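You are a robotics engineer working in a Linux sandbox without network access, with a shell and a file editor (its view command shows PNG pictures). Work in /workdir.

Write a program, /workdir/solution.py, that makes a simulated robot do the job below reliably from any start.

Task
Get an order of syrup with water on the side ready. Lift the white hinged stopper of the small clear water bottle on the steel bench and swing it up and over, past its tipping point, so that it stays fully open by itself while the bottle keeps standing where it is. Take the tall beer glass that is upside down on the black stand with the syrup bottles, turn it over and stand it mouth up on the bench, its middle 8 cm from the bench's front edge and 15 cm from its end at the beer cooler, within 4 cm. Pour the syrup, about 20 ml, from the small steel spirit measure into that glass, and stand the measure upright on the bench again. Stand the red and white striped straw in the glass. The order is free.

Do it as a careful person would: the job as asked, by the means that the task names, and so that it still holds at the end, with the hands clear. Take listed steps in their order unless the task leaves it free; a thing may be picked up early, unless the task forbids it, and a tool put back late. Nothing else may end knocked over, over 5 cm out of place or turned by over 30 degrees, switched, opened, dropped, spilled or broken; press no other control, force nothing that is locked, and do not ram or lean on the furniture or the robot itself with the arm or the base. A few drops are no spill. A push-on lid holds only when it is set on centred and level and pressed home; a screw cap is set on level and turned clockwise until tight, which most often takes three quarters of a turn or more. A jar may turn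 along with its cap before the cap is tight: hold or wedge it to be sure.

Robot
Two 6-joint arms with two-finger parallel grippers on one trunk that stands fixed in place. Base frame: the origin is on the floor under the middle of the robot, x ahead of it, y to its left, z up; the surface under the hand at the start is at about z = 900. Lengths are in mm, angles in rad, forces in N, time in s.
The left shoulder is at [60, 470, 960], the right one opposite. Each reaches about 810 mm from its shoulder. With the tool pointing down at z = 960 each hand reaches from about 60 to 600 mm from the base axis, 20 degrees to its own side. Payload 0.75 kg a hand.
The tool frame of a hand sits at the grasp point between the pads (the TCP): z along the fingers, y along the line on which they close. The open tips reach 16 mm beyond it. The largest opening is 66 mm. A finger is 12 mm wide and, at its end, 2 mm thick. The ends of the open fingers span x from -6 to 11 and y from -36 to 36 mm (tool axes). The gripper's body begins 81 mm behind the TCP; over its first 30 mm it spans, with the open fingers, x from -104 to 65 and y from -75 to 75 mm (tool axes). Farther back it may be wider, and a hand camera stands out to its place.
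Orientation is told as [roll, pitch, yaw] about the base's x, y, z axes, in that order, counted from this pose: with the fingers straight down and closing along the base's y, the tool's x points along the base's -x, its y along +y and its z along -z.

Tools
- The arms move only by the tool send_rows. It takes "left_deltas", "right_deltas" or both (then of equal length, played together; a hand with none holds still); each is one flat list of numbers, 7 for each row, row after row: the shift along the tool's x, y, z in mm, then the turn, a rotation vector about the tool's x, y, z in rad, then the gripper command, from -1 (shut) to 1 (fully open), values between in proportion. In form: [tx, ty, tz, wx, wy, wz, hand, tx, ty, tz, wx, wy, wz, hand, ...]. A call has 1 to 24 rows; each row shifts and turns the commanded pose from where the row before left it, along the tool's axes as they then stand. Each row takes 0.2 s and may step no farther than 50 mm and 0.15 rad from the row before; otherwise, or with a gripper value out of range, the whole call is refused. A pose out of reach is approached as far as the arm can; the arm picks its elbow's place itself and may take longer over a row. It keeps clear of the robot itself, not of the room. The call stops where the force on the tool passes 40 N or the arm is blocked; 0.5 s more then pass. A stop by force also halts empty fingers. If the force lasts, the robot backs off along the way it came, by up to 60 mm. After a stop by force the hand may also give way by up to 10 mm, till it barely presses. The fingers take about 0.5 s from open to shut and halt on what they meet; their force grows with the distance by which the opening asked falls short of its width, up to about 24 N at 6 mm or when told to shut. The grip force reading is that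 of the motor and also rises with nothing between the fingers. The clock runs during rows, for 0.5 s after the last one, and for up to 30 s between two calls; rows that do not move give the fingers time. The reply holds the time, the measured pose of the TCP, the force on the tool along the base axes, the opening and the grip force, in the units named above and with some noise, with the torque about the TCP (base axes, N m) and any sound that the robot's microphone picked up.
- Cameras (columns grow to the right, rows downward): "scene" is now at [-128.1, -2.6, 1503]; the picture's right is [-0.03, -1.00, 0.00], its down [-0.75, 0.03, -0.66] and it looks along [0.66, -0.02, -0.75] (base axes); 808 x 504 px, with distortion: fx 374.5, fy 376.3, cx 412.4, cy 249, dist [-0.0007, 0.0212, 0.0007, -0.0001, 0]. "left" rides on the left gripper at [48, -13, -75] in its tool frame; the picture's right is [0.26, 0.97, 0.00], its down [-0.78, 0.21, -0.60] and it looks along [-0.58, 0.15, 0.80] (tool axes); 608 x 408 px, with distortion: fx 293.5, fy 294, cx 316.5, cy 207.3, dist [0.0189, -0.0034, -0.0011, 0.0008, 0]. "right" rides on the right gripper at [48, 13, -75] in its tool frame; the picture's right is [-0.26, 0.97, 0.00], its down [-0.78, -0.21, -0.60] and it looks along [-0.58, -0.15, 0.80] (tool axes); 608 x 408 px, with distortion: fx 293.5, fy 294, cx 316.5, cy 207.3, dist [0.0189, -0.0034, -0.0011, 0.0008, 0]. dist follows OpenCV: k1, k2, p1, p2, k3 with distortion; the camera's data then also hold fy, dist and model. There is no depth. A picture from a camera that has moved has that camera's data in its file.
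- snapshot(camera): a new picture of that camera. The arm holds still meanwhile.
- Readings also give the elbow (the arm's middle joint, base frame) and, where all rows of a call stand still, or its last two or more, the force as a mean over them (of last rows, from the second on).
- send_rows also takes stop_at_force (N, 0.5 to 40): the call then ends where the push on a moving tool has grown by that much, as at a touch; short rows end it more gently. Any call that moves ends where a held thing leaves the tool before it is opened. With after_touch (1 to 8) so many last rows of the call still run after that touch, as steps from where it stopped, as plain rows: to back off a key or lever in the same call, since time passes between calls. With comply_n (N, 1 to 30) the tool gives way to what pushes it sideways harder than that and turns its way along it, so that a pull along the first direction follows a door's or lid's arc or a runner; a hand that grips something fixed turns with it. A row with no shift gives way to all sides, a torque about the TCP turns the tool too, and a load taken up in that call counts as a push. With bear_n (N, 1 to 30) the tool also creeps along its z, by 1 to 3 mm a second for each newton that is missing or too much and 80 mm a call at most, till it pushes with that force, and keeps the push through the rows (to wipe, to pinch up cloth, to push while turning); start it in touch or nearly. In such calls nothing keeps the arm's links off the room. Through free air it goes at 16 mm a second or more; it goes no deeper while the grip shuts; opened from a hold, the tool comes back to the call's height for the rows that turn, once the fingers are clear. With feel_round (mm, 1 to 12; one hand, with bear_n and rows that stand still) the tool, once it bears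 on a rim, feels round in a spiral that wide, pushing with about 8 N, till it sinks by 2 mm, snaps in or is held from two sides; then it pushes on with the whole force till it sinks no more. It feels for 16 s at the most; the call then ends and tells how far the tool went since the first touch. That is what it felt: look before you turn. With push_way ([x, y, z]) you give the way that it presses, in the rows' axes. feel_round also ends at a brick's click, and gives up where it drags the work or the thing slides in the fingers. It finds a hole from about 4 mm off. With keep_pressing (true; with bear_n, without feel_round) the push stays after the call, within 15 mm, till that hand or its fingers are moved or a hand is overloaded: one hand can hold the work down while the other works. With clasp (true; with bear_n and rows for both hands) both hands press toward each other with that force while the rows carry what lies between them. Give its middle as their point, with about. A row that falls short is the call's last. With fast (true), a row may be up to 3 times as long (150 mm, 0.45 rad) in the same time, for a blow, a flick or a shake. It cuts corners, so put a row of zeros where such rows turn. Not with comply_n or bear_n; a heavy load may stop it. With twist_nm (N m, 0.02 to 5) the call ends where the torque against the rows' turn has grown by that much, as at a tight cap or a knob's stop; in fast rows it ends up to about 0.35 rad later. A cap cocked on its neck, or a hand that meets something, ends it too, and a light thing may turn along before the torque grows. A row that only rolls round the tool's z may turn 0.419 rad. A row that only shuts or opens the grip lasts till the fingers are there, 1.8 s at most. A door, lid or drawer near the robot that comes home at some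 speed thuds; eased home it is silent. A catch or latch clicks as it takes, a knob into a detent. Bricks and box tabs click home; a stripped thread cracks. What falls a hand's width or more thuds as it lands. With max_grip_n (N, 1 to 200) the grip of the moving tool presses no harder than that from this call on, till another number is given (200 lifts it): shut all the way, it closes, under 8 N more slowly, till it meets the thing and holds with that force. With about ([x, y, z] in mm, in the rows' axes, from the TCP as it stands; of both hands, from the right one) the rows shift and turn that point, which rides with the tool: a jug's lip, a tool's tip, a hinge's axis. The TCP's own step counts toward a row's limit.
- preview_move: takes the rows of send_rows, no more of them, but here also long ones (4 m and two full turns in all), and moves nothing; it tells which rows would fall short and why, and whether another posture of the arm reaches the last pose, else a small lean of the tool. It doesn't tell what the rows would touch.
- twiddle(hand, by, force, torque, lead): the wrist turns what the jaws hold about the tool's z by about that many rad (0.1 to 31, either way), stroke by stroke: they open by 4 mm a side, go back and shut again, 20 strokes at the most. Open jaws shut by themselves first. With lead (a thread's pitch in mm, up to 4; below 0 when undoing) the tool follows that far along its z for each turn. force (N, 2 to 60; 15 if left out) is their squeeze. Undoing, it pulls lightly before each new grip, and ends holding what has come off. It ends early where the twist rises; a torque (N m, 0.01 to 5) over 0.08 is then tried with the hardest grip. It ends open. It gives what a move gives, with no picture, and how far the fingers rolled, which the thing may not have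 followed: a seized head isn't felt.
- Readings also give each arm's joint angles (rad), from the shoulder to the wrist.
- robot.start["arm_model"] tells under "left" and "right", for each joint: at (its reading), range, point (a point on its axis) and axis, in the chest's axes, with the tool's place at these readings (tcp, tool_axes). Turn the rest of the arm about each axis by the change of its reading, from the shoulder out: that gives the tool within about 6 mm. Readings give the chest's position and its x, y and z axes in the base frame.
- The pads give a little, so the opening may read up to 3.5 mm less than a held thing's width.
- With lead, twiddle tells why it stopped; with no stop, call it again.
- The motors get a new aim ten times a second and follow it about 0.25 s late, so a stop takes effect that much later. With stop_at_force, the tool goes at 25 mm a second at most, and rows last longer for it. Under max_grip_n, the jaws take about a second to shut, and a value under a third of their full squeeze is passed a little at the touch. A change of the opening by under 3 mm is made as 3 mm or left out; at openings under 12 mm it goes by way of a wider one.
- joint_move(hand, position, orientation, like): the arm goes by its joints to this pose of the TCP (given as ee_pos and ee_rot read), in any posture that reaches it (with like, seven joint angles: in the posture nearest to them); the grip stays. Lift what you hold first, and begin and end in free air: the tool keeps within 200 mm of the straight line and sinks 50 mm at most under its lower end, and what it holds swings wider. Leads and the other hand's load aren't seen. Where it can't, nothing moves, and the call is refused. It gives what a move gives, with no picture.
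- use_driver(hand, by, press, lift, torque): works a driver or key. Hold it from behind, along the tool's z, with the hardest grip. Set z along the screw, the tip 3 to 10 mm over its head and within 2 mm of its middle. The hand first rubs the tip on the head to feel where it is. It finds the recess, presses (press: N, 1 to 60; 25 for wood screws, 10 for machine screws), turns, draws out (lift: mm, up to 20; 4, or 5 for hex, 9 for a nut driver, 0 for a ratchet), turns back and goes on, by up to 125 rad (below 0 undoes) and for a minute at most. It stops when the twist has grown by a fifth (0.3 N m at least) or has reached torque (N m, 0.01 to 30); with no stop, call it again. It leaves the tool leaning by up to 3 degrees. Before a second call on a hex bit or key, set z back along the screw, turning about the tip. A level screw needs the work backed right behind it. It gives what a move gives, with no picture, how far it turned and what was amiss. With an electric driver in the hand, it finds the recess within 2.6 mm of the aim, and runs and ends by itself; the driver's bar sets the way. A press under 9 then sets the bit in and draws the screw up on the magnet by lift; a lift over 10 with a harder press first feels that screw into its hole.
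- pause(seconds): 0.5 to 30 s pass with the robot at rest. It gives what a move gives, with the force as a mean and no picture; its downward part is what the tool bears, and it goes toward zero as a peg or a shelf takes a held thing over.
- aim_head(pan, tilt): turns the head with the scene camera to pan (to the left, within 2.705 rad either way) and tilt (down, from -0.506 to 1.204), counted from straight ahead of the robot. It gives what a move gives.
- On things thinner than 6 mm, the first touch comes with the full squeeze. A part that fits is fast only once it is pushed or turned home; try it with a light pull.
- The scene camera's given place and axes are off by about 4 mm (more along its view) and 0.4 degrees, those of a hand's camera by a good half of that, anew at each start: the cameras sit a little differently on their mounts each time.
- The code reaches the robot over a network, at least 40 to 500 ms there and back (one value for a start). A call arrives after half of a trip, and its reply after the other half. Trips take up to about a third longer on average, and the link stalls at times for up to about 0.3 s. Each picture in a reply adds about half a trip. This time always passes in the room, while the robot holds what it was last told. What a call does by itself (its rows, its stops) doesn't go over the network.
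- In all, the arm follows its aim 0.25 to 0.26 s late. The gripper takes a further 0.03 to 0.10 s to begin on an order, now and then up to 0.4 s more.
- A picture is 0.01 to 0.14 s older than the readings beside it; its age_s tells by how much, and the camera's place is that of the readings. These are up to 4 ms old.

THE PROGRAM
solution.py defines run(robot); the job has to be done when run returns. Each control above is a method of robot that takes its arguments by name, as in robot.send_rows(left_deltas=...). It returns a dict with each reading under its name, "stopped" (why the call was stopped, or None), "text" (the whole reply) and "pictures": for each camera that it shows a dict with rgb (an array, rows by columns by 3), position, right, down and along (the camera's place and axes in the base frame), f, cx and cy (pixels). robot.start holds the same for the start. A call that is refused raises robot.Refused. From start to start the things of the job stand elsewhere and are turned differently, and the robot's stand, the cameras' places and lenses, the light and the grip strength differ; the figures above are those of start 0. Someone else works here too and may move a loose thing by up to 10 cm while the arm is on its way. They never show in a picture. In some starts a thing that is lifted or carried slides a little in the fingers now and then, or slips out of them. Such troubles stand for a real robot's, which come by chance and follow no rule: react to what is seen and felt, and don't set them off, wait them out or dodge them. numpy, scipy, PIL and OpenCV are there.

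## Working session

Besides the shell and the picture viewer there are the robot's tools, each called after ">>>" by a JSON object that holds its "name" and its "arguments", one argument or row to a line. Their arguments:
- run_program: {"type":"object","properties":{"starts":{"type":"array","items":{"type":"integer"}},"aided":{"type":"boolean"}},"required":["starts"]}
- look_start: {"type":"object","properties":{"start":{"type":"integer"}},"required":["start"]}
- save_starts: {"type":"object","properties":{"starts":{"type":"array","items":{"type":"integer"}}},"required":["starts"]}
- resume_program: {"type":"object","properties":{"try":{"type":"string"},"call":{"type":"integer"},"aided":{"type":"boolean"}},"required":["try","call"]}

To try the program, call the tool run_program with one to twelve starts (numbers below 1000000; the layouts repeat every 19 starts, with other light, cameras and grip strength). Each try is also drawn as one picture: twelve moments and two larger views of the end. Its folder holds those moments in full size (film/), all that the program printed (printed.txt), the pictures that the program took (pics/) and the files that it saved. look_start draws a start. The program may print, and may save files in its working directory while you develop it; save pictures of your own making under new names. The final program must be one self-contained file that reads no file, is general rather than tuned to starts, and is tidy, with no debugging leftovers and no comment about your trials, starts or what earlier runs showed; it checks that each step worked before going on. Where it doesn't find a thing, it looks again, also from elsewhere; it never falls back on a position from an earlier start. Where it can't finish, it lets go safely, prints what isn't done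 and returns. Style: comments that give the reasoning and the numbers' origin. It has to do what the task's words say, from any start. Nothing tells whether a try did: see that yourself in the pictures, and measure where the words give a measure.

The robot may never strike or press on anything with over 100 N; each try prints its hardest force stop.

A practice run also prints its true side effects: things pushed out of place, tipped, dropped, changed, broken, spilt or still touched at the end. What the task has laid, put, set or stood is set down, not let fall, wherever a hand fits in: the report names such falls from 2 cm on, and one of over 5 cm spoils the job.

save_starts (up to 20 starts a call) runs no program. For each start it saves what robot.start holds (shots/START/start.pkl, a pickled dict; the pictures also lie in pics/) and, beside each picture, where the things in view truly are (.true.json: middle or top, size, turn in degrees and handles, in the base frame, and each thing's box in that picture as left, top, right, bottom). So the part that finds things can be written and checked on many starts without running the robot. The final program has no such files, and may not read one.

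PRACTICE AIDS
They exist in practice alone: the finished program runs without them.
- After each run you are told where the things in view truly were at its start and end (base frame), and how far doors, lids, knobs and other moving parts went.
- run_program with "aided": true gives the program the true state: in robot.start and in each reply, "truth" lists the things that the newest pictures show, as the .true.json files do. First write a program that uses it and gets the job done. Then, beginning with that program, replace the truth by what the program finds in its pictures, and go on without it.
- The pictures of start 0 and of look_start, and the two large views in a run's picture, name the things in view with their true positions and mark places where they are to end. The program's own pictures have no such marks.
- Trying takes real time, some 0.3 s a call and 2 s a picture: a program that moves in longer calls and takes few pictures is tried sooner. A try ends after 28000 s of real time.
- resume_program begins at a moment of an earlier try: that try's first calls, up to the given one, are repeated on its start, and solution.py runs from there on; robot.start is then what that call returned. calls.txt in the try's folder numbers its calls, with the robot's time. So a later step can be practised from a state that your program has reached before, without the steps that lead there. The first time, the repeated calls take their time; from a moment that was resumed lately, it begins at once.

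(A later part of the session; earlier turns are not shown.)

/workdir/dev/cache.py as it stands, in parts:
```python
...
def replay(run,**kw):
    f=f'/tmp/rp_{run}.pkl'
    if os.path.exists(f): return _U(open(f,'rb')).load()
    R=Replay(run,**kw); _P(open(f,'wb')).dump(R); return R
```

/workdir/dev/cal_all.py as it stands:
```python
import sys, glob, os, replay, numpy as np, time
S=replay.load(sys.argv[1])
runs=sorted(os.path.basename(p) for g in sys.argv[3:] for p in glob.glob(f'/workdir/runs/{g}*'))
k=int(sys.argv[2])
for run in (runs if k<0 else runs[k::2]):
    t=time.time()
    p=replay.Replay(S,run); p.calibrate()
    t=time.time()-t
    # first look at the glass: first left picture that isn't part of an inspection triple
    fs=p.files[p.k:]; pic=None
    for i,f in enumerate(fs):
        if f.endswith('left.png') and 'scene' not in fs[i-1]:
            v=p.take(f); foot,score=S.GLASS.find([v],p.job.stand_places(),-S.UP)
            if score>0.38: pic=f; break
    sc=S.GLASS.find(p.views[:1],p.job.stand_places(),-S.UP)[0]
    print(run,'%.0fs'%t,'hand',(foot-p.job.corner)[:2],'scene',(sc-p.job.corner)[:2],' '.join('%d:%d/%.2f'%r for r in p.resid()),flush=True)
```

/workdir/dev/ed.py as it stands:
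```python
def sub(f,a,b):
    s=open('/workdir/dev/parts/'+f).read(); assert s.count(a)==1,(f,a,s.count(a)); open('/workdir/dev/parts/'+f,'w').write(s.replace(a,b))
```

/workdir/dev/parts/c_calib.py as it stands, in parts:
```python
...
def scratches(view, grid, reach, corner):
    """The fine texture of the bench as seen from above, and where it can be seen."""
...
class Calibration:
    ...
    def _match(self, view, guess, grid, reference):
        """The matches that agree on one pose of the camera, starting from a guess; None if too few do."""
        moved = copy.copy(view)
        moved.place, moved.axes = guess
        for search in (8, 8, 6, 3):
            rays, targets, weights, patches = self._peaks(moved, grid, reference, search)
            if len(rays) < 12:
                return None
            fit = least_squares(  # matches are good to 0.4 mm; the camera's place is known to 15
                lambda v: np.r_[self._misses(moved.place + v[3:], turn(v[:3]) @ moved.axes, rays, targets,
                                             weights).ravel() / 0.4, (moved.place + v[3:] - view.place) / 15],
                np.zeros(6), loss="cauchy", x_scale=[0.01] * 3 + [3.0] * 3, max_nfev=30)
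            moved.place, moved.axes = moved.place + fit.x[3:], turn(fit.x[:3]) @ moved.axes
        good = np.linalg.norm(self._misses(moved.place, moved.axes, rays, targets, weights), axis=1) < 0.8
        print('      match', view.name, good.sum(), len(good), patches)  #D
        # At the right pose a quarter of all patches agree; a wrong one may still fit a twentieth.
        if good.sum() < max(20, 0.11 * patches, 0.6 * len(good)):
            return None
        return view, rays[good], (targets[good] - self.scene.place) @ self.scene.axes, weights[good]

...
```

```bash
cd /workdir/dev; python3 - <<'EOF'
from ed import sub
sub('c_calib.py','''        # At the right pose a quarter of all patches agree; a wrong one may still fit a twentieth.
''','''        # At the right pose an eighth of all patches agree even in a grainy picture, and mostly a third.
''')
EOF
python3 build.py --final && python3 lint.py; cp ../solution.py final_b.py; diff final_a.py final_b.py
python3 ends.py 028; python3 vol.py 028 | tail -15; cat ends.py vol.py
```

```text
1868 lines
unused top run
1861 print(f"Breaking off {steps[0].__name__}: {trouble}.")
1866 print(f"Giving up: {trouble}.")
1868 print("Not done: " + "; ".join(missing) + "." if missing else "The order is ready.")
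486c486,487
<     # Scratches are 2 mm wide and 2 % brighter than the steel; stronger edges mustn't outweigh them.
---
>     # Scratches are 2 mm wide and 2 % brighter than the steel. Anything much stronger is a thing on
>     # the bench, which would match at a wrong place: above all the straw, one stripe off.
487a489
>     seen &= cv2.GaussianBlur(fine * fine, (0, 0), 3.0) < 0.045 ** 2
529c531
<                 if reference[i, j] != 0 and seen[i - half:i + half + 1, j - half:j + half + 1].mean() > 0.75:
---
>                 if reference[i, j] != 0 and seen[i - half:i + half + 1, j - half:j + half + 1].mean() > 0.6:
600c602
<         # At the right pose a quarter of all patches agree; a wrong one may still fit a twentieth.
---
>         # At the right pose an eighth of all patches agree even in a grainy picture, and mostly a third.
166 width 45.1 depth 13.7 -> 22 ml
167 width 40.2 depth 18.9 -> 24 ml
168 width 41.2 depth 18.7 -> 25 ml
169 width 43.5 depth 14.5 -> 22 ml
170 width 42.4 depth 16.5 -> 23 ml
171 width 44.9 depth 17.0 -> 27 ml
172 width 39.1 depth 17.4 -> 21 ml
173 width 42.9 depth 16.6 -> 24 ml
174 width 35.3 depth 24.9 -> 24 ml
175 width 45.0 depth 24.3 -> 39 ml
176 width 43.1 depth 17.9 -> 26 ml
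177 width 41.1 depth 16.3 -> 22 ml
# montage of the last left-hand and scene pictures of each try of a run
import glob,sys,cv2,numpy as np
tiles=[]
for d in sorted(glob.glob(f'/workdir/runs/{sys.argv[1]}_*')):
    L=cv2.imread(sorted(glob.glob(d+'/pics/*_left.png'))[-1]); S=cv2.imread(sorted(glob.glob(d+'/pics/*_scene.png'))[-1])
    a=cv2.resize(cv2.rotate(L[0:260,190:520],cv2.ROTATE_180),(330,260)); b=cv2.resize(S[120:300,310:490],(260,260),interpolation=cv2.INTER_CUBIC)
    t=np.hstack([a,b]); cv2.putText(t,d[-3:],(4,18),0,.6,(0,255,255),2); tiles.append(t)
while len(tiles)%3: tiles.append(0*tiles[0])
cv2.imwrite('/workdir/pics/a.png',np.vstack([np.hstack(tiles[i:i+3]) for i in range(0,len(tiles),3)]))
# pool size from the right hand's last picture (width and height of the dark blob)
import glob,json,sys,cv2,numpy as np
from geo import truth
for d in sorted(glob.glob(f'/workdir/runs/{sys.argv[1]}_*')):
    s=int(d.split('start')[1]); bx,by,_=truth(s%19)['steel work bench']['top']; G=np.array([bx-360+80,by+750-150,920.])
    f=sorted(glob.glob(d+'/pics/*_right.png'))[-1]; c=json.load(open(f[:-3]+'json')); im=cv2.imread(f,0).astype(np.float32)
    K=4; im=cv2.resize(im,None,fx=K,fy=K,interpolation=cv2.INTER_CUBIC)
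    A=np.array([c['right'],c['down'],c['along']]); P=np.array(c['position']); l=A@(G-P); u,v=(l[:2]/l[2]*c['f']+[c['cx'],c['cy']])*K
    x0,y0=int(u-45*K),max(0,int(v-45*K)); sub=im[y0:y0+90*K,x0:x0+90*K]
    dark=cv2.morphologyEx((sub<0.62*np.median(sub)).astype(np.uint8),cv2.MORPH_CLOSE,np.ones((21,21),np.uint8))
    dark=cv2.morphologyEx(dark,cv2.MORPH_OPEN,np.ones((25,25),np.uint8))
    n,lab,st,cen=cv2.connectedComponentsWithStats(dark)
    ok=[i for i in range(1,n) if 20*K<st[i,2]<45*K and 15*K<st[i,3]<45*K]
    if not ok: print(s,'?'); continue
    i=min(ok,key=lambda i:np.linalg.norm(cen[i]-45*K)); ys,xs=np.nonzero(lab==i)
    rays=np.c_[((xs+x0)/K-c['cx'])/c['f'],((ys+y0)/K-c['cy'])/c['f'],np.ones(len(xs))]@A
    m=rays.mean(0); m/=np.linalg.norm(m); side=np.cross(m,[0,0,1]); side/=np.linalg.norm(side); up=np.cross(side,m)
    D=np.linalg.norm(G-P); w=np.ptp(rays@side/(rays@m))*D; e=np.ptp(rays@up/(rays@m))*D; el=np.arcsin((P-G)[2]/D)
    h=(e-w*np.sin(el))/np.cos(el); print(s,'width %.1f depth %.1f -> %.0f ml'%(w,h,np.pi*w*w/4*h/1000))
```

View /workdir/pics/a.png

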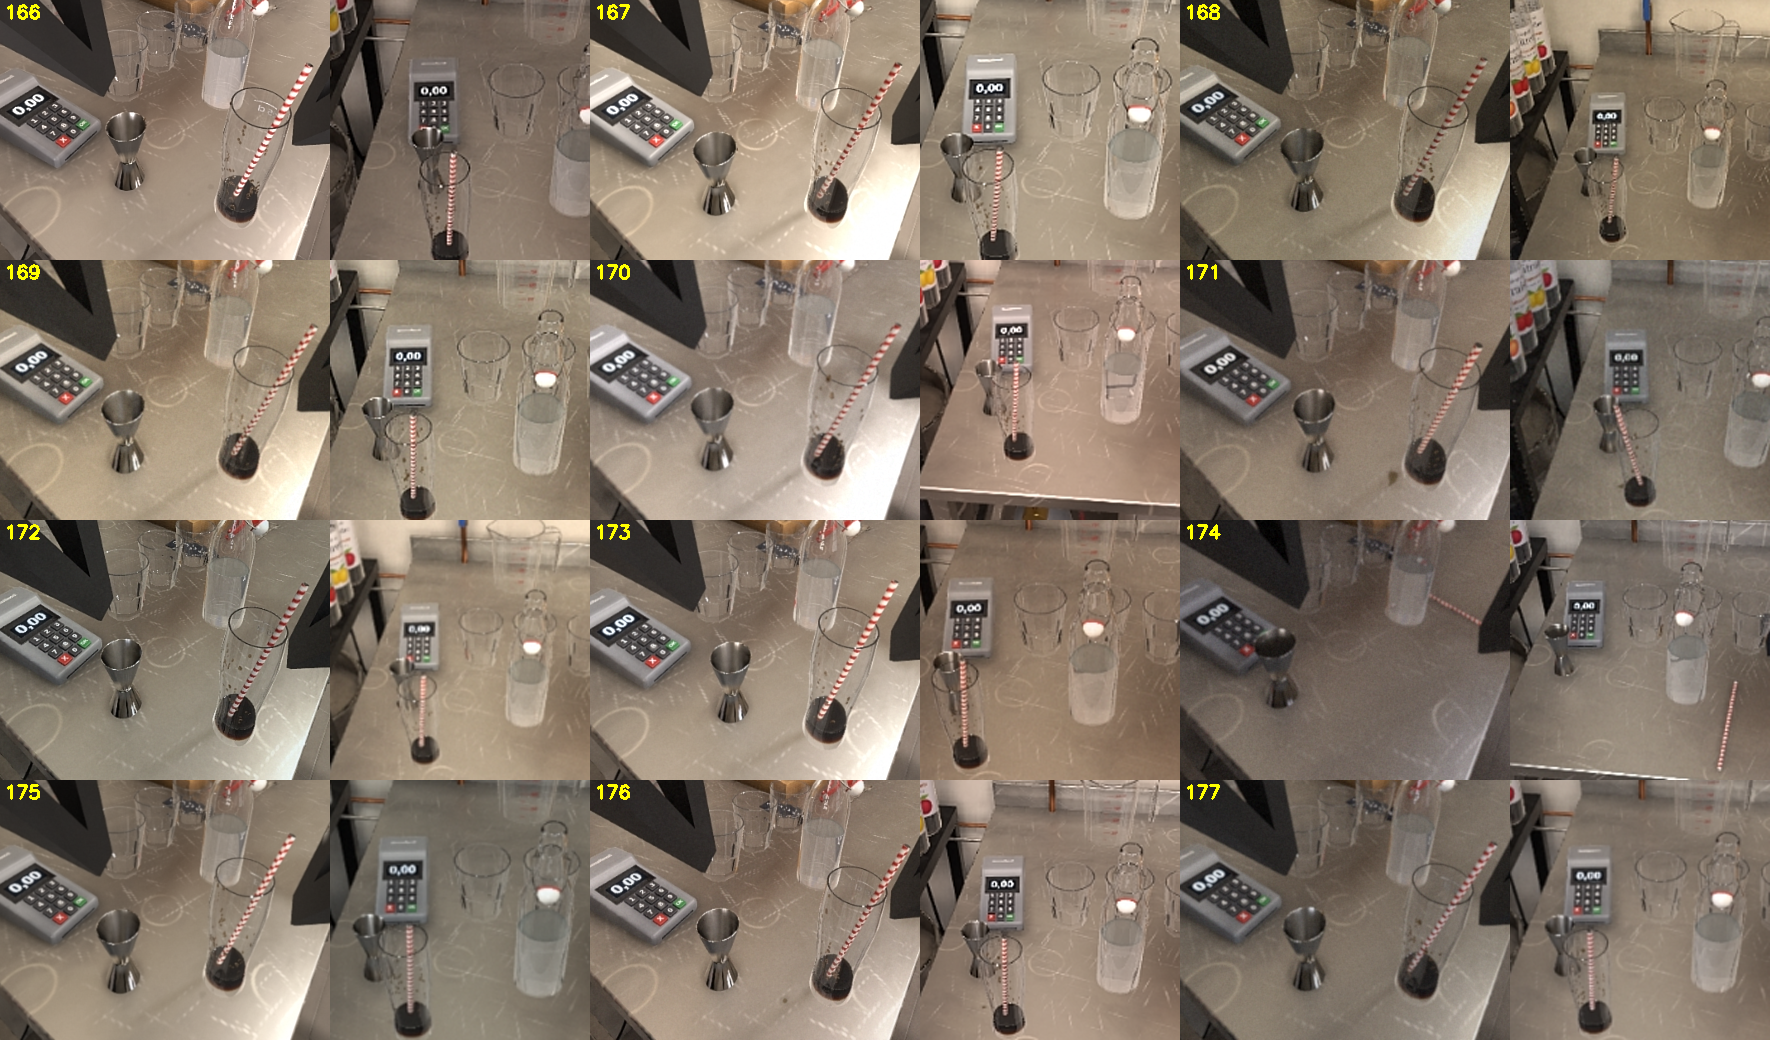

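>>> {"name": "run_program", "arguments": {
  "starts": [174,178,179,180,181,182,183,184,185,186,187,188]
}}

```text
start 174: the program ran to its end; ended at 401 s after 194 calls; force stops 0; side effects: none; picture: runs/033_start174/film.png
truly, at the start (base frame, mm): swing stopper middle [498.0, 30.0, 1143.0], turned to 0.0 degrees (shut 0.0, open 125.0); tall beer glass middle [588.0, 501.0, 979.0], turned 75.0 degrees; steel work bench top [670.0, -410.0, 900.0], turned -90.0 degrees; spirit measure middle [535.0, 261.0, 944.0], turned -91.0 degrees; paper straw middle [431.0, -44.0, 903.0], turned -7.0 degrees; black steel stand middle [784.0, 670.0, 450.0], turned -90.0 degrees; water flow lever middle [485.0, 613.0, 1274.0], turned to 80.0 degrees (shut 0.0, open 90.0); faceted tumbler middle [446.0, 651.0, 1021.0], turned -80.0 degrees; chilled water tap handle middle [453.0, 648.0, 1339.0], turned to 0.0 degrees (shut 0.0, open 48.0); paper towel middle [469.0, 688.0, 971.0], its own corners [[396.0, 825.0, 973.0], [396.0, 569.0, 947.0], [542.0, 562.0, 950.0], [542.0, 825.0, 974.0]], 96% lying open; drip tray grid middle [469.0, 701.0, 970.0], turned -90.0 degrees; syrup bottle cap middle [666.0, 481.0, 1206.0], turned -48.0 degrees; peach syrup bottle middle [666.0, 481.0, 1058.0], turned -48.0 degrees; bar spoon middle [585.0, -310.0, 904.0], turned -90.0 degrees; braided beer hose middle [452.0, 562.0, 768.0]; card reader cancel key middle [605.0, 256.0, 925.0], slid to -0.0 (shut 0.0, open 2.0)
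truly, at the end (base frame, mm): swing stopper middle [477.0, 33.0, 1088.0], turned to 125.0 degrees (shut 0.0, open 125.0); tall beer glass middle [387.0, 188.0, 979.0], turned 1.0 degrees; spirit measure middle [494.0, 250.0, 944.0], turned -100.0 degrees; paper straw middle [380.0, 181.0, 1010.0], turned 42.0 degrees; black steel stand middle [784.0, 670.0, 450.0], turned -90.0 degrees; small water bottle middle [504.0, 31.0, 1023.0], turned -93.0 degrees; syrup bottle cap middle [666.0, 481.0, 1206.0], turned -48.0 degrees; card reader cancel key middle [605.0, 256.0, 925.0], slid to -0.0 (shut 0.0, open 2.0); card reader zero key middle [607.0, 240.0, 925.0], slid to -0.0 (shut 0.0, open 2.0); card reader seven key middle [621.0, 258.0, 928.0], slid to -0.0 (shut 0.0, open 2.0); card reader enter key middle [609.0, 223.0, 925.0], slid to -0.0 (shut 0.0, open 2.0); card reader eight key middle [623.0, 242.0, 928.0], slid to -0.0 (shut 0.0, open 2.0); chilled water tap handle middle [453.0, 648.0, 1339.0], turned to 0.0 degrees (shut 0.0, open 48.0); card reader four key middle [637.0, 261.0, 931.0], slid to -0.0 (shut 0.0, open 2.0); card reader nine key middle [626.0, 226.0, 928.0], slid to -0.0 (shut 0.0, open 2.0); peach syrup bottle middle [666.0, 481.0, 1058.0], turned -48.0 degrees
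truly, parts that move: swing stopper turns from 0 (shut) to 125 (open) degrees: 0 at the start, 0 to 125 on the way, 125 at the end; water flow lever turns from 0 (shut) to 90 (open) degrees: 80 at the start, 80 to 80 on the way, 80 at the end; chilled water tap handle turns from 0 (shut) to 48 (open) degrees: 0 at the start, 0 to 0 on the way, 0 at the end; card reader cancel key slides from 0 (shut) to 2 (open) mm: -0 at the start, -0 to -0 on the way, -0 at the end; beer tap handle turns from 0 (shut) to 48 (open) degrees: 0 at the start, 0 to 0 on the way, 0 at the end; card reader zero key slides from 0 (shut) to 2 (open) mm: -0 at the start, -0 to -0 on the way, -0 at the end; card reader enter key slides from 0 (shut) to 2 (open) mm: -0 at the start, -0 to -0 on the way, -0 at the end; card reader seven key slides from 0 (shut) to 2 (open) mm: -0 at the start, -0 to -0 on the way, -0 at the end
The order is ready.

start 178: the program ran to its end; ended at 404 s after 180 calls; force stops 0; side effects: none; picture: runs/033_start178/film.png
truly, at the start (base frame, mm): swing stopper middle [448.0, 30.0, 1143.0], turned to 0.0 degrees (shut 0.0, open 125.0); tall beer glass middle [538.0, 501.0, 979.0], turned 75.0 degrees; steel work bench top [620.0, -410.0, 900.0], turned -90.0 degrees; spirit measure middle [363.0, 100.0, 944.0], turned -124.0 degrees; paper straw middle [419.0, -93.0, 903.0], turned -167.0 degrees; black steel stand middle [733.0, 670.0, 450.0], turned -90.0 degrees; faceted tumbler middle [396.0, 651.0, 1021.0], turned -80.0 degrees; chilled water tap handle middle [403.0, 648.0, 1339.0], turned to 0.0 degrees (shut 0.0, open 48.0); paper towel middle [419.0, 688.0, 971.0], its own corners [[346.0, 825.0, 973.0], [346.0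, 569.0, 947.0], [492.0, 562.0, 950.0], [492.0, 825.0, 974.0]], 96% lying open; syrup bottle cap middle [616.0, 481.0, 1206.0], turned -48.0 degrees; drip tray grid middle [419.0, 701.0, 970.0], turned -90.0 degrees; beer tap handle middle [403.0, 733.0, 1345.0], turned to 0.0 degrees (shut 0.0, open 48.0); peach syrup bottle middle [616.0, 481.0, 1058.0], turned -48.0 degrees; bar spoon middle [535.0, -310.0, 904.0], turned -90.0 degrees; syrup bottle cap middle [701.0, 482.0, 1206.0], turned -28.0 degrees; card reader cancel key middle [555.0, 256.0, 925.0], slid to -0.0 (shut 0.0, open 2.0)
truly, at the end (base frame, mm): swing stopper middle [424.0, 29.0, 1088.0], turned to 125.0 degrees (shut 0.0, open 125.0); tall beer glass middle [342.0, 189.0, 979.0], turned -11.0 degrees; spirit measure middle [360.0, 98.0, 944.0], turned -122.0 degrees; paper straw middle [334.0, 181.0, 1010.0], turned -127.0 degrees; black steel stand middle [733.0, 670.0, 450.0], turned -90.0 degrees; small water bottle middle [450.0, 29.0, 1023.0], turned -91.0 degrees; syrup bottle cap middle [616.0, 481.0, 1206.0], turned -48.0 degrees; card reader cancel key middle [555.0, 256.0, 925.0], slid to -0.0 (shut 0.0, open 2.0); card reader zero key middle [557.0, 240.0, 925.0], slid to -0.0 (shut 0.0, open 2.0); card reader seven key middle [571.0, 258.0, 928.0], slid to -0.0 (shut 0.0, open 2.0); card reader enter key middle [559.0, 223.0, 925.0], slid to -0.0 (shut 0.0, open 2.0); card reader eight key middle [573.0, 242.0, 928.0], slid to -0.0 (shut 0.0, open 2.0); chilled water tap handle middle [403.0, 648.0, 1339.0], turned to 0.0 degrees (shut 0.0, open 48.0); peach syrup bottle middle [616.0, 481.0, 1058.0], turned -48.0 degrees; card reader four key middle [587.0, 261.0, 931.0], slid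 to -0.0 (shut 0.0, open 2.0); card reader nine key middle [576.0, 226.0, 928.0], slid to -0.0 (shut 0.0, open 2.0)
truly, parts that move: swing stopper turns from 0 (shut) to 125 (open) degrees: 0 at the start, 0 to 125 on the way, 125 at the end; chilled water tap handle turns from 0 (shut) to 48 (open) degrees: 0 at the start, 0 to 0 on the way, 0 at the end; beer tap handle turns from 0 (shut) to 48 (open) degrees: 0 at the start, 0 to 0 on the way, 0 at the end; card reader cancel key slides from 0 (shut) to 2 (open) mm: -0 at the start, -0 to -0 on the way, -0 at the end; card reader seven key slides from 0 (shut) to 2 (open) mm: -0 at the start, -0 to -0 on the way, -0 at the end; card reader zero key slides from 0 (shut) to 2 (open) mm: -0 at the start, -0 to -0 on the way, -0 at the end; card reader enter key slides from 0 (shut) to 2 (open) mm: -0 at the start, -0 to -0 on the way, -0 at the end; card reader eight key slides from 0 (shut) to 2 (open) mm: -0 at the start, -0 to -0 on the way, -0 at the end
The order is ready.

start 179: the program ran to its end; ended at 515 s after 217 calls; force stops 0; side effects: none; picture: runs/033_start179/film.png
truly, at the start (base frame, mm): swing stopper middle [498.0, -20.0, 1143.0], turned to 0.0 degrees (shut 0.0, open 125.0); tall beer glass middle [588.0, 451.0, 979.0], turned 75.0 degrees; steel work bench top [670.0, -460.0, 900.0], turned -90.0 degrees; spirit measure middle [502.0, 73.0, 944.0], turned -46.0 degrees; paper straw middle [354.0, -115.0, 903.0], turned -133.0 degrees; black steel stand middle [784.0, 620.0, 450.0], turned -90.0 degrees; water flow lever middle [485.0, 563.0, 1274.0], turned to 80.0 degrees (shut 0.0, open 90.0); faceted tumbler middle [446.0, 601.0, 1021.0],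 turned -80.0 degrees; chilled water tap handle middle [453.0, 598.0, 1339.0], turned to 0.0 degrees (shut 0.0, open 48.0); paper towel middle [469.0, 638.0, 971.0], its own corners [[396.0, 775.0, 973.0], [396.0, 519.0, 947.0], [542.0, 512.0, 950.0], [542.0, 775.0, 974.0]], 96% lying open; drip tray grid middle [469.0, 651.0, 970.0], turned -90.0 degrees; syrup bottle cap middle [666.0, 431.0, 1206.0], turned -48.0 degrees; bar spoon middle [585.0, -360.0, 904.0], turned -90.0 degrees; peach syrup bottle middle [666.0, 431.0, 1058.0], turned -48.0 degrees; braided beer hose middle [452.0, 512.0, 768.0]; bucket bail middle [406.0, 645.0, 771.0], turned to -0.0 degrees (shut 0.0, open 170.0)
truly, at the end (base frame, mm): swing stopper middle [472.0, -22.0, 1088.0], turned to 125.0 degrees (shut 0.0, open 125.0); tall beer glass middle [388.0, 140.0, 979.0], turned -7.0 degrees; spirit measure middle [499.0, 201.0, 944.0], turned -46.0 degrees; paper straw middle [379.0, 134.0, 1010.0], turned -143.0 degrees; black steel stand middle [784.0, 620.0, 450.0], turned -90.0 degrees; small water bottle middle [499.0, -23.0, 1023.0], turned -92.0 degrees; syrup bottle cap middle [666.0, 431.0, 1206.0], turned -48.0 degrees; card reader cancel key middle [605.0, 206.0, 925.0], slid to -0.0 (shut 0.0, open 2.0); card reader zero key middle [607.0, 190.0, 925.0], slid to -0.0 (shut 0.0, open 2.0); card reader seven key middle [621.0, 208.0, 928.0], slid to -0.0 (shut 0.0, open 2.0); card reader enter key middle [609.0, 173.0, 925.0], slid to -0.0 (shut 0.0, open 2.0); card reader eight key middle [623.0, 192.0, 928.0], slid to -0.0 (shut 0.0, open 2.0); chilled water tap handle middle [453.0, 598.0, 1339.0], turned to 0.0 degrees (shut 0.0, open 48.0); peach syrup bottle middle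 [666.0, 431.0, 1058.0], turned -48.0 degrees; card reader four key middle [637.0, 211.0, 931.0], slid to -0.0 (shut 0.0, open 2.0); faceted tumbler middle [446.0, 601.0, 1021.0], turned -80.0 degrees
truly, parts that move: swing stopper turns from 0 (shut) to 125 (open) degrees: 0 at the start, 0 to 125 on the way, 125 at the end; water flow lever turns from 0 (shut) to 90 (open) degrees: 80 at the start, 80 to 80 on the way, 80 at the end; chilled water tap handle turns from 0 (shut) to 48 (open) degrees: 0 at the start, 0 to 0 on the way, 0 at the end; bucket bail turns from 0 (shut) to 170 (open) degrees: -0 at the start, -0 to -0 on the way, -0 at the end; beer tap handle turns from 0 (shut) to 48 (open) degrees: 0 at the start, 0 to 0 on the way, 0 at the end; card reader cancel key slides from 0 (shut) to 2 (open) mm: -0 at the start, -0 to -0 on the way, -0 at the end; card reader zero key slides from 0 (shut) to 2 (open) mm: -0 at the start, -0 to -0 on the way, -0 at the end; card reader enter key slides from 0 (shut) to 2 (open) mm: -0 at the start, -0 to -0 on the way, -0 at the end
The order is ready.

start 180: the program ran to its end; ended at 440 s after 207 calls; force stops 0; side effects: none; picture: runs/033_start180/film.png
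truly, at the start (base frame, mm): swing stopper middle [498.0, -20.0, 1143.0], turned to 0.0 degrees (shut 0.0, open 125.0); tall beer glass middle [588.0, 451.0, 979.0], turned 75.0 degrees; steel work bench top [670.0, -460.0, 900.0], turned -90.0 degrees; spirit measure middle [463.0, 65.0, 944.0], turned 157.0 degrees; paper straw middle [369.0, -175.0, 903.0], turned -141.0 degrees; black steel stand middle [784.0, 620.0, 450.0], turned -90.0 degrees; water flow lever middle [485.0, 563.0, 1274.0], turned to 80.0 degrees (shut 0.0, open 90.0); faceted tumbler middle [446.0, 601.0, 1021.0], turned -80.0 degrees; chilled water tap handle middle [453.0, 598.0, 1339.0], turned to 0.0 degrees (shut 0.0, open 48.0); paper towel middle [469.0, 638.0, 971.0], its own corners [[396.0, 775.0, 973.0], [396.0, 519.0, 947.0], [542.0, 512.0, 950.0], [542.0, 775.0, 974.0]], 96% lying open; drip tray grid middle [469.0, 651.0, 970.0], turned -90.0 degrees; syrup bottle cap middle [666.0, 431.0, 1206.0], turned -48.0 degrees; bar spoon middle [585.0, -360.0, 904.0], turned -90.0 degrees; peach syrup bottle middle [666.0, 431.0, 1058.0], turned -48.0 degrees; braided beer hose middle [452.0, 512.0, 768.0]; bucket bail middle [406.0, 645.0, 771.0], turned to -0.0 degrees (shut 0.0, open 170.0)
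truly, at the end (base frame, mm): swing stopper middle [471.0, -24.0, 1088.0], turned to 125.0 degrees (shut 0.0, open 125.0); tall beer glass middle [391.0, 139.0, 979.0], turned -5.0 degrees; spirit measure middle [496.0, 199.0, 944.0], turned 168.0 degrees; paper straw middle [383.0, 134.0, 1010.0], turned -144.0 degrees; black steel stand middle [784.0, 620.0, 450.0], turned -90.0 degrees; small water bottle middle [497.0, -25.0, 1023.0], turned -92.0 degrees; syrup bottle cap middle [666.0, 431.0, 1206.0], turned -48.0 degrees; card reader cancel key middle [605.0, 206.0, 925.0], slid to -0.0 (shut 0.0, open 2.0); card reader zero key middle [607.0, 190.0, 925.0], slid to -0.0 (shut 0.0, open 2.0); chilled water tap handle middle [453.0, 598.0, 1339.0], turned to 0.0 degrees (shut 0.0, open 48.0); card reader seven key middle [621.0, 208.0, 928.0], slid to -0.0 (shut 0.0, open 2.0); card reader enter key middle [609.0, 173.0, 925.0], slid to -0.0 (shut 0.0, open 2.0); card reader eight key middle [623.0, 192.0, 928.0], slid to -0.0 (shut 0.0, open 2.0); peach syrup bottle middle [666.0, 431.0, 1058.0], turned -48.0 degrees; faceted tumbler middle [446.0, 601.0, 1021.0], turned -80.0 degrees; card reader four key middle [637.0, 211.0, 931.0], slid to -0.0 (shut 0.0, open 2.0)
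truly, parts that move: swing stopper turns from 0 (shut) to 125 (open) degrees: 0 at the start, 0 to 125 on the way, 125 at the end; water flow lever turns from 0 (shut) to 90 (open) degrees: 80 at the start, 80 to 80 on the way, 80 at the end; chilled water tap handle turns from 0 (shut) to 48 (open) degrees: 0 at the start, 0 to 0 on the way, 0 at the end; bucket bail turns from 0 (shut) to 170 (open) degrees: -0 at the start, -0 to -0 on the way, -0 at the end; card reader cancel key slides from 0 (shut) to 2 (open) mm: -0 at the start, -0 to -0 on the way, -0 at the end; card reader zero key slides from 0 (shut) to 2 (open) mm: -0 at the start, -0 to -0 on the way, -0 at the end; card reader enter key slides from 0 (shut) to 2 (open) mm: -0 at the start, -0 to -0 on the way, -0 at the end; card reader seven key slides from 0 (shut) to 2 (open) mm: -0 at the start, -0 to -0 on the way, -0 at the end
The order is ready.

start 181: the program ran to its end; ended at 400 s after 188 calls; force stops 0; side effects: none; picture: runs/033_start181/film.png
truly, at the start (base frame, mm): swing stopper middle [448.0, -20.0, 1143.0], turned to 0.0 degrees (shut 0.0, open 125.0); tall beer glass middle [538.0, 451.0, 979.0], turned 75.0 degrees; steel work bench top [620.0, -460.0, 900.0], turned -90.0 degrees; spirit measure middle [436.0, 194.0, 944.0], turned 106.0 degrees; paper straw middle [285.0, -140.0, 903.0], turned 96.0 degrees; black steel stand middle [733.0, 620.0, 450.0], turned -90.0 degrees; faceted tumbler middle [396.0, 601.0, 1021.0], turned -80.0 degrees; paper towel middle [419.0, 638.0, 971.0], its own corners [[346.0, 775.0, 973.0], [346.0, 519.0, 947.0], [492.0, 512.0, 950.0], [492.0, 775.0, 974.0]], 96% lying open; drip tray grid middle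 [419.0, 651.0, 970.0], turned -90.0 degrees; syrup bottle cap middle [616.0, 431.0, 1206.0], turned -48.0 degrees; peach syrup bottle middle [616.0, 431.0, 1058.0], turned -48.0 degrees; bar spoon middle [535.0, -360.0, 904.0], turned -90.0 degrees; syrup bottle cap middle [701.0, 432.0, 1206.0], turned -28.0 degrees; braided beer hose middle [402.0, 512.0, 768.0]; tongs middle [625.0, -436.0, 915.0], turned -90.0 degrees; strawberry syrup bottle middle [701.0, 432.0, 1058.0], turned -28.0 degrees
truly, at the end (base frame, mm): swing stopper middle [419.0, -24.0, 1088.0], turned to 125.0 degrees (shut 0.0, open 125.0); tall beer glass middle [341.0, 137.0, 979.0], turned -5.0 degrees; spirit measure middle [437.0, 193.0, 944.0], turned 105.0 degrees; paper straw middle [333.0, 132.0, 1010.0], turned -136.0 degrees; black steel stand middle [733.0, 620.0, 450.0], turned -90.0 degrees; small water bottle middle [445.0, -24.0, 1023.0], turned -91.0 degrees; syrup bottle cap middle [616.0, 431.0, 1206.0], turned -48.0 degrees; card reader cancel key middle [555.0, 206.0, 925.0], slid to -0.0 (shut 0.0, open 2.0); card reader zero key middle [557.0, 190.0, 925.0], slid to -0.0 (shut 0.0, open 2.0); card reader seven key middle [571.0, 208.0, 928.0], slid to -0.0 (shut 0.0, open 2.0); card reader enter key middle [559.0, 173.0, 925.0], slid to -0.0 (shut 0.0, open 2.0); chilled water tap handle middle [403.0, 598.0, 1339.0], turned to 0.0 degrees (shut 0.0, open 48.0); card reader eight key middle [573.0, 192.0, 928.0], slid to -0.0 (shut 0.0, open 2.0); peach syrup bottle middle [616.0, 431.0, 1058.0], turned -48.0 degrees; card reader four key middle [587.0, 211.0, 931.0], slid to -0.0 (shut 0.0, open 2.0); card reader nine key middle [576.0, 176.0, 928.0], slid to -0.0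 (shut 0.0, open 2.0)
truly, parts that move: swing stopper turns from 0 (shut) to 125 (open) degrees: 0 at the start, 0 to 125 on the way, 125 at the end; chilled water tap handle turns from 0 (shut) to 48 (open) degrees: 0 at the start, 0 to 0 on the way, 0 at the end; beer tap handle turns from 0 (shut) to 48 (open) degrees: 0 at the start, 0 to 0 on the way, 0 at the end; card reader cancel key slides from 0 (shut) to 2 (open) mm: -0 at the start, -0 to -0 on the way, -0 at the end; card reader zero key slides from 0 (shut) to 2 (open) mm: -0 at the start, -0 to -0 on the way, -0 at the end; card reader enter key slides from 0 (shut) to 2 (open) mm: -0 at the start, -0 to -0 on the way, -0 at the end; card reader seven key slides from 0 (shut) to 2 (open) mm: -0 at the start, -0 to -0 on the way, -0 at the end; card reader eight key slides from 0 (shut) to 2 (open) mm: -0 at the start, -0 to -0 on the way, -0 at the end
The order is ready.

start 182: the program ran to its end; ended at 417 s after 184 calls; force stops 0; side effects: none; picture: runs/033_start182/film.png
truly, at the start (base frame, mm): swing stopper middle [548.0, -20.0, 1143.0], turned to 0.0 degrees (shut 0.0, open 125.0); tall beer glass middle [638.0, 451.0, 979.0], turned 75.0 degrees; steel work bench top [720.0, -460.0, 900.0], turned -90.0 degrees; spirit measure middle [557.0, 175.0, 944.0], turned -104.0 degrees; paper straw middle [499.0, -156.0, 903.0], turned -39.0 degrees; black steel stand middle [834.0, 620.0, 450.0], turned -90.0 degrees; faceted tumbler middle [496.0, 601.0, 1021.0], turned -80.0 degrees; water flow lever middle [535.0, 563.0, 1274.0], turned to 80.0 degrees (shut 0.0, open 90.0); chilled water tap handle middle [503.0, 598.0, 1339.0], turned to 0.0 degrees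 (shut 0.0, open 48.0); beer flow lever middle [535.0, 648.0, 1274.0], turned to 80.0 degrees (shut 0.0, open 90.0); paper towel middle [519.0, 638.0, 971.0], its own corners [[446.0, 775.0, 973.0], [446.0, 519.0, 947.0], [592.0, 512.0, 950.0], [592.0, 775.0, 974.0]], 96% lying open; drip tray grid middle [519.0, 651.0, 970.0], turned -90.0 degrees; syrup bottle cap middle [716.0, 431.0, 1206.0], turned -48.0 degrees; bar spoon middle [635.0, -360.0, 904.0], turned -90.0 degrees; peach syrup bottle middle [716.0, 431.0, 1058.0], turned -48.0 degrees; braided beer hose middle [502.0, 512.0, 768.0]
truly, at the end (base frame, mm): swing stopper middle [527.0, -13.0, 1088.0], turned to 125.0 degrees (shut 0.0, open 125.0); tall beer glass middle [442.0, 139.0, 979.0], turned -1.0 degrees; spirit measure middle [557.0, 175.0, 944.0], turned -102.0 degrees; paper straw middle [433.0, 134.0, 1009.0], turned 30.0 degrees; black steel stand middle [834.0, 620.0, 450.0], turned -90.0 degrees; small water bottle middle [554.0, -16.0, 1023.0], turned -96.0 degrees; water flow lever middle [535.0, 563.0, 1274.0], turned to 80.0 degrees (shut 0.0, open 90.0); syrup bottle cap middle [716.0, 431.0, 1206.0], turned -48.0 degrees; card reader cancel key middle [655.0, 206.0, 925.0], slid to -0.0 (shut 0.0, open 2.0); card reader zero key middle [657.0, 190.0, 925.0], slid to -0.0 (shut 0.0, open 2.0); card reader seven key middle [671.0, 208.0, 928.0], slid to -0.0 (shut 0.0, open 2.0); card reader enter key middle [659.0, 173.0, 925.0], slid to -0.0 (shut 0.0, open 2.0); card reader eight key middle [673.0, 192.0, 928.0], slid to -0.0 (shut 0.0, open 2.0); chilled water tap handle middle [503.0, 598.0, 1339.0], turned to 0.0 degrees (shut 0.0, open 48.0); peach syrup bottle middle [716.0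, 431.0, 1058.0], turned -48.0 degrees; card reader four key middle [687.0, 211.0, 931.0], slid to -0.0 (shut 0.0, open 2.0)
truly, parts that move: swing stopper turns from 0 (shut) to 125 (open) degrees: 0 at the start, 0 to 125 on the way, 125 at the end; water flow lever turns from 0 (shut) to 90 (open) degrees: 80 at the start, 80 to 80 on the way, 80 at the end; chilled water tap handle turns from 0 (shut) to 48 (open) degrees: 0 at the start, 0 to 0 on the way, 0 at the end; beer flow lever turns from 0 (shut) to 90 (open) degrees: 80 at the start, 80 to 80 on the way, 80 at the end; beer tap handle turns from 0 (shut) to 48 (open) degrees: 0 at the start, 0 to 0 on the way, 0 at the end; card reader seven key slides from 0 (shut) to 2 (open) mm: -0 at the start, -0 to -0 on the way, -0 at the end; card reader four key slides from 0 (shut) to 2 (open) mm: -0 at the start, -0 to -0 on the way, -0 at the end; card reader cancel key slides from 0 (shut) to 2 (open) mm: -0 at the start, -0 to -0 on the way, -0 at the end
The order is ready.

start 183: the program ran to its end; ended at 463 s after 198 calls; force stops 0; side effects: none; picture: runs/033_start183/film.png
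truly, at the start (base frame, mm): swing stopper middle [498.0, -20.0, 1143.0], turned to 0.0 degrees (shut 0.0, open 125.0); tall beer glass middle [588.0, 451.0, 979.0], turned 75.0 degrees; steel work bench top [670.0, -460.0, 900.0], turned -90.0 degrees; spirit measure middle [466.0, 191.0, 944.0], turned -95.0 degrees; paper straw middle [371.0, -46.0, 903.0], turned 152.0 degrees; black steel stand middle [784.0, 620.0, 450.0], turned -90.0 degrees; water flow lever middle [485.0, 563.0, 1274.0], turned to 80.0 degrees (shut 0.0, open 90.0); faceted tumbler middle [446.0, 601.0, 1021.0], turned -80.0 degrees; paper towel middle [469.0, 638.0, 971.0], its own corners [[396.0, 775.0, 973.0], [396.0, 519.0, 947.0], [542.0, 512.0, 950.0], [542.0, 775.0, 974.0]], 96% lying open; drip tray grid middle [469.0, 651.0, 970.0], turned -90.0 degrees; syrup bottle cap middle [666.0, 431.0, 1206.0], turned -48.0 degrees; bar spoon middle [585.0, -360.0, 904.0], turned -90.0 degrees; peach syrup bottle middle [666.0, 431.0, 1058.0], turned -48.0 degrees; braided beer hose middle [452.0, 512.0, 768.0]; bucket bail middle [406.0, 645.0, 771.0], turned to -0.0 degrees (shut 0.0, open 170.0)
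truly, at the end (base frame, mm): swing stopper middle [473.0, -21.0, 1088.0], turned to 125.0 degrees (shut 0.0, open 125.0); tall beer glass middle [391.0, 135.0, 979.0], turned -10.0 degrees; spirit measure middle [466.0, 190.0, 944.0], turned -97.0 degrees; paper straw middle [383.0, 130.0, 1009.0], turned -143.0 degrees; black steel stand middle [784.0, 620.0, 450.0], turned -90.0 degrees; small water bottle middle [500.0, -21.0, 1023.0], turned -91.0 degrees; syrup bottle cap middle [666.0, 431.0, 1206.0], turned -48.0 degrees; card reader cancel key middle [605.0, 206.0, 925.0], slid to -0.0 (shut 0.0, open 2.0); card reader zero key middle [607.0, 190.0, 925.0], slid to -0.0 (shut 0.0, open 2.0); card reader seven key middle [621.0, 208.0, 928.0], slid to -0.0 (shut 0.0, open 2.0); card reader enter key middle [609.0, 173.0, 925.0], slid to -0.0 (shut 0.0, open 2.0); chilled water tap handle middle [453.0, 598.0, 1339.0], turned to 0.0 degrees (shut 0.0, open 48.0); card reader eight key middle [623.0, 192.0, 928.0], slid to -0.0 (shut 0.0, open 2.0); peach syrup bottle middle [666.0, 431.0, 1058.0], turned -48.0 degrees; card reader four key middle [637.0, 211.0, 931.0], slid to -0.0 (shut 0.0, open 2.0); faceted tumbler middle [446.0, 601.0, 1021.0], turned -80.0 degrees
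truly, parts that move: swing stopper turns from 0 (shut) to 125 (open) degrees: 0 at the start, 0 to 125 on the way, 125 at the end; water flow lever turns from 0 (shut) to 90 (open) degrees: 80 at the start, 80 to 80 on the way, 80 at the end; bucket bail turns from 0 (shut) to 170 (open) degrees: -0 at the start, -0 to -0 on the way, -0 at the end; chilled water tap handle turns from 0 (shut) to 48 (open) degrees: 0 at the start, 0 to 0 on the way, 0 at the end; card reader cancel key slides from 0 (shut) to 2 (open) mm: -0 at the start, -0 to -0 on the way, -0 at the end; card reader zero key slides from 0 (shut) to 2 (open) mm: -0 at the start, -0 to -0 on the way, -0 at the end; card reader enter key slides from 0 (shut) to 2 (open) mm: -0 at the start, -0 to -0 on the way, -0 at the end; card reader seven key slides from 0 (shut) to 2 (open) mm: -0 at the start, -0 to -0 on the way, -0 at the end
Breaking off stand_straw: the straw isn't where it was.
The order is ready.

start 184: the program ran to its end; ended at 391 s after 181 calls; force stops 0; side effects: none; picture: runs/033_start184/film.png
truly, at the start (base frame, mm): swing stopper middle [548.0, -20.0, 1143.0], turned to 0.0 degrees (shut 0.0, open 125.0); tall beer glass middle [638.0, 451.0, 979.0], turned 75.0 degrees; steel work bench top [720.0, -460.0, 900.0], turned -90.0 degrees; spirit measure middle [568.0, 199.0, 944.0], turned 0.0 degrees; paper straw middle [444.0, -39.0, 903.0], turned -123.0 degrees; black steel stand middle [834.0, 620.0, 450.0], turned -90.0 degrees; faceted tumbler middle [496.0, 601.0, 1021.0], turned -80.0 degrees; water flow lever middle [535.0, 563.0, 1274.0], turned to 80.0 degrees (shut 0.0, open 90.0); chilled water tap handle middle [503.0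, 598.0, 1339.0], turned to 0.0 degrees (shut 0.0, open 48.0); beer flow lever middle [535.0, 648.0, 1274.0], turned to 80.0 degrees (shut 0.0, open 90.0); paper towel middle [519.0, 638.0, 971.0], its own corners [[446.0, 775.0, 973.0], [446.0, 519.0, 947.0], [592.0, 512.0, 950.0], [592.0, 775.0, 974.0]], 96% lying open; drip tray grid middle [519.0, 651.0, 970.0], turned -90.0 degrees; beer tap handle middle [503.0, 683.0, 1345.0], turned to 0.0 degrees (shut 0.0, open 48.0); syrup bottle cap middle [716.0, 431.0, 1206.0], turned -48.0 degrees; bar spoon middle [635.0, -360.0, 904.0], turned -90.0 degrees; peach syrup bottle middle [716.0, 431.0, 1058.0], turned -48.0 degrees
truly, at the end (base frame, mm): swing stopper middle [527.0, -17.0, 1088.0], turned to 125.0 degrees (shut 0.0, open 125.0); tall beer glass middle [438.0, 141.0, 979.0], turned -13.0 degrees; spirit measure middle [569.0, 199.0, 944.0], turned 2.0 degrees; paper straw middle [431.0, 133.0, 1010.0], turned -146.0 degrees; black steel stand middle [834.0, 620.0, 450.0], turned -90.0 degrees; small water bottle middle [554.0, -18.0, 1023.0], turned -93.0 degrees; syrup bottle cap middle [716.0, 431.0, 1206.0], turned -48.0 degrees; card reader cancel key middle [655.0, 206.0, 925.0], slid to -0.0 (shut 0.0, open 2.0); card reader zero key middle [657.0, 190.0, 925.0], slid to -0.0 (shut 0.0, open 2.0); card reader seven key middle [671.0, 208.0, 928.0], slid to -0.0 (shut 0.0, open 2.0); chilled water tap handle middle [503.0, 598.0, 1339.0], turned to 0.0 degrees (shut 0.0, open 48.0); card reader enter key middle [659.0, 173.0, 925.0], slid to -0.0 (shut 0.0, open 2.0); card reader eight key middle [673.0, 192.0, 928.0], slid to -0.0 (shut 0.0, open 2.0); faceted tumbler middle [496.0, 601.0,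 1021.0], turned -80.0 degrees; peach syrup bottle middle [716.0, 431.0, 1058.0], turned -48.0 degrees; card reader four key middle [687.0, 211.0, 931.0], slid to -0.0 (shut 0.0, open 2.0)
truly, parts that move: swing stopper turns from 0 (shut) to 125 (open) degrees: 0 at the start, 0 to 125 on the way, 125 at the end; water flow lever turns from 0 (shut) to 90 (open) degrees: 80 at the start, 80 to 80 on the way, 80 at the end; chilled water tap handle turns from 0 (shut) to 48 (open) degrees: 0 at the start, 0 to 0 on the way, 0 at the end; beer flow lever turns from 0 (shut) to 90 (open) degrees: 80 at the start, 80 to 80 on the way, 80 at the end; beer tap handle turns from 0 (shut) to 48 (open) degrees: 0 at the start, 0 to 0 on the way, 0 at the end; card reader zero key slides from 0 (shut) to 2 (open) mm: -0 at the start, -0 to -0 on the way, -0 at the end; card reader enter key slides from 0 (shut) to 2 (open) mm: -0 at the start, -0 to -0 on the way, -0 at the end; card reader eight key slides from 0 (shut) to 2 (open) mm: -0 at the start, -0 to -0 on the way, -0 at the end
The order is ready.

start 185: the program ran to its end; ended at 443 s after 181 calls; force stops 0; side effects: none; picture: runs/033_start185/film.png
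truly, at the start (base frame, mm): swing stopper middle [448.0, -70.0, 1143.0], turned to 0.0 degrees (shut 0.0, open 125.0); tall beer glass middle [538.0, 401.0, 979.0], turned 75.0 degrees; steel work bench top [620.0, -510.0, 900.0], turned -90.0 degrees; spirit measure middle [466.0, 134.0, 944.0], turned 64.0 degrees; paper straw middle [317.0, -212.0, 903.0], turned -164.0 degrees; black steel stand middle [733.0, 570.0, 450.0], turned -90.0 degrees; water flow lever middle [435.0, 513.0, 1274.0], turned to 80.0 degrees (shut 0.0, open 90.0); faceted tumbler middle [396.0, 551.0, 1021.0], turned -80.0 degrees; chilled water tap handle middle [403.0, 548.0, 1339.0], turned to 0.0 degrees (shut 0.0, open 48.0); paper towel middle [419.0, 588.0, 971.0], its own corners [[346.0, 725.0, 973.0], [346.0, 469.0, 947.0], [492.0, 462.0, 950.0], [492.0, 725.0, 974.0]], 96% lying open; drip tray grid middle [419.0, 601.0, 970.0], turned -90.0 degrees; beer tap handle middle [403.0, 633.0, 1345.0], turned to 0.0 degrees (shut 0.0, open 48.0); syrup bottle cap middle [616.0, 381.0, 1206.0], turned -48.0 degrees; bar spoon middle [535.0, -410.0, 904.0], turned -90.0 degrees; peach syrup bottle middle [616.0, 381.0, 1058.0], turned -48.0 degrees; braided beer hose middle [402.0, 462.0, 768.0]
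truly, at the end (base frame, mm): swing stopper middle [423.0, -71.0, 1088.0], turned to 125.0 degrees (shut 0.0, open 125.0); tall beer glass middle [341.0, 89.0, 979.0], turned -1.0 degrees; spirit measure middle [465.0, 132.0, 944.0], turned 63.0 degrees; paper straw middle [335.0, 78.0, 1010.0], turned -140.0 degrees; black steel stand middle [733.0, 570.0, 450.0], turned -90.0 degrees; small water bottle middle [450.0, -71.0, 1023.0], turned -90.0 degrees; syrup bottle cap middle [616.0, 381.0, 1206.0], turned -48.0 degrees; card reader cancel key middle [555.0, 156.0, 925.0], slid to -0.0 (shut 0.0, open 2.0); card reader zero key middle [557.0, 140.0, 925.0], slid to -0.0 (shut 0.0, open 2.0); card reader seven key middle [571.0, 158.0, 928.0], slid to -0.0 (shut 0.0, open 2.0); chilled water tap handle middle [403.0, 548.0, 1339.0], turned to 0.0 degrees (shut 0.0, open 48.0); card reader enter key middle [559.0, 123.0, 925.0], slid to -0.0 (shut 0.0, open 2.0); card reader eight key middle [573.0, 142.0, 928.0], slid to -0.0 (shut 0.0, open 2.0); peach syrup bottle middle [616.0, 381.0, 1058.0], turned -48.0 degrees; card reader four key middle [587.0, 161.0, 931.0], slid to -0.0 (shut 0.0, open 2.0); faceted tumbler middle [396.0, 551.0, 1021.0], turned -80.0 degrees
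truly, parts that move: swing stopper turns from 0 (shut) to 125 (open) degrees: 0 at the start, 0 to 125 on the way, 125 at the end; water flow lever turns from 0 (shut) to 90 (open) degrees: 80 at the start, 80 to 80 on the way, 80 at the end; chilled water tap handle turns from 0 (shut) to 48 (open) degrees: 0 at the start, 0 to 0 on the way, 0 at the end; beer tap handle turns from 0 (shut) to 48 (open) degrees: 0 at the start, 0 to 0 on the way, 0 at the end; top drawer slides from 0 (shut) to 475 (open) mm: 0 at the start, 0 to 0 on the way, 0 at the end; card reader cancel key slides from 0 (shut) to 2 (open) mm: -0 at the start, -0 to -0 on the way, -0 at the end; card reader zero key slides from 0 (shut) to 2 (open) mm: -0 at the start, -0 to -0 on the way, -0 at the end; card reader enter key slides from 0 (shut) to 2 (open) mm: -0 at the start, -0 to -0 on the way, -0 at the end
The order is ready.

start 186: the program ran to its end; ended at 459 s after 206 calls; force stops 0; side effects: none; picture: runs/033_start186/film.png
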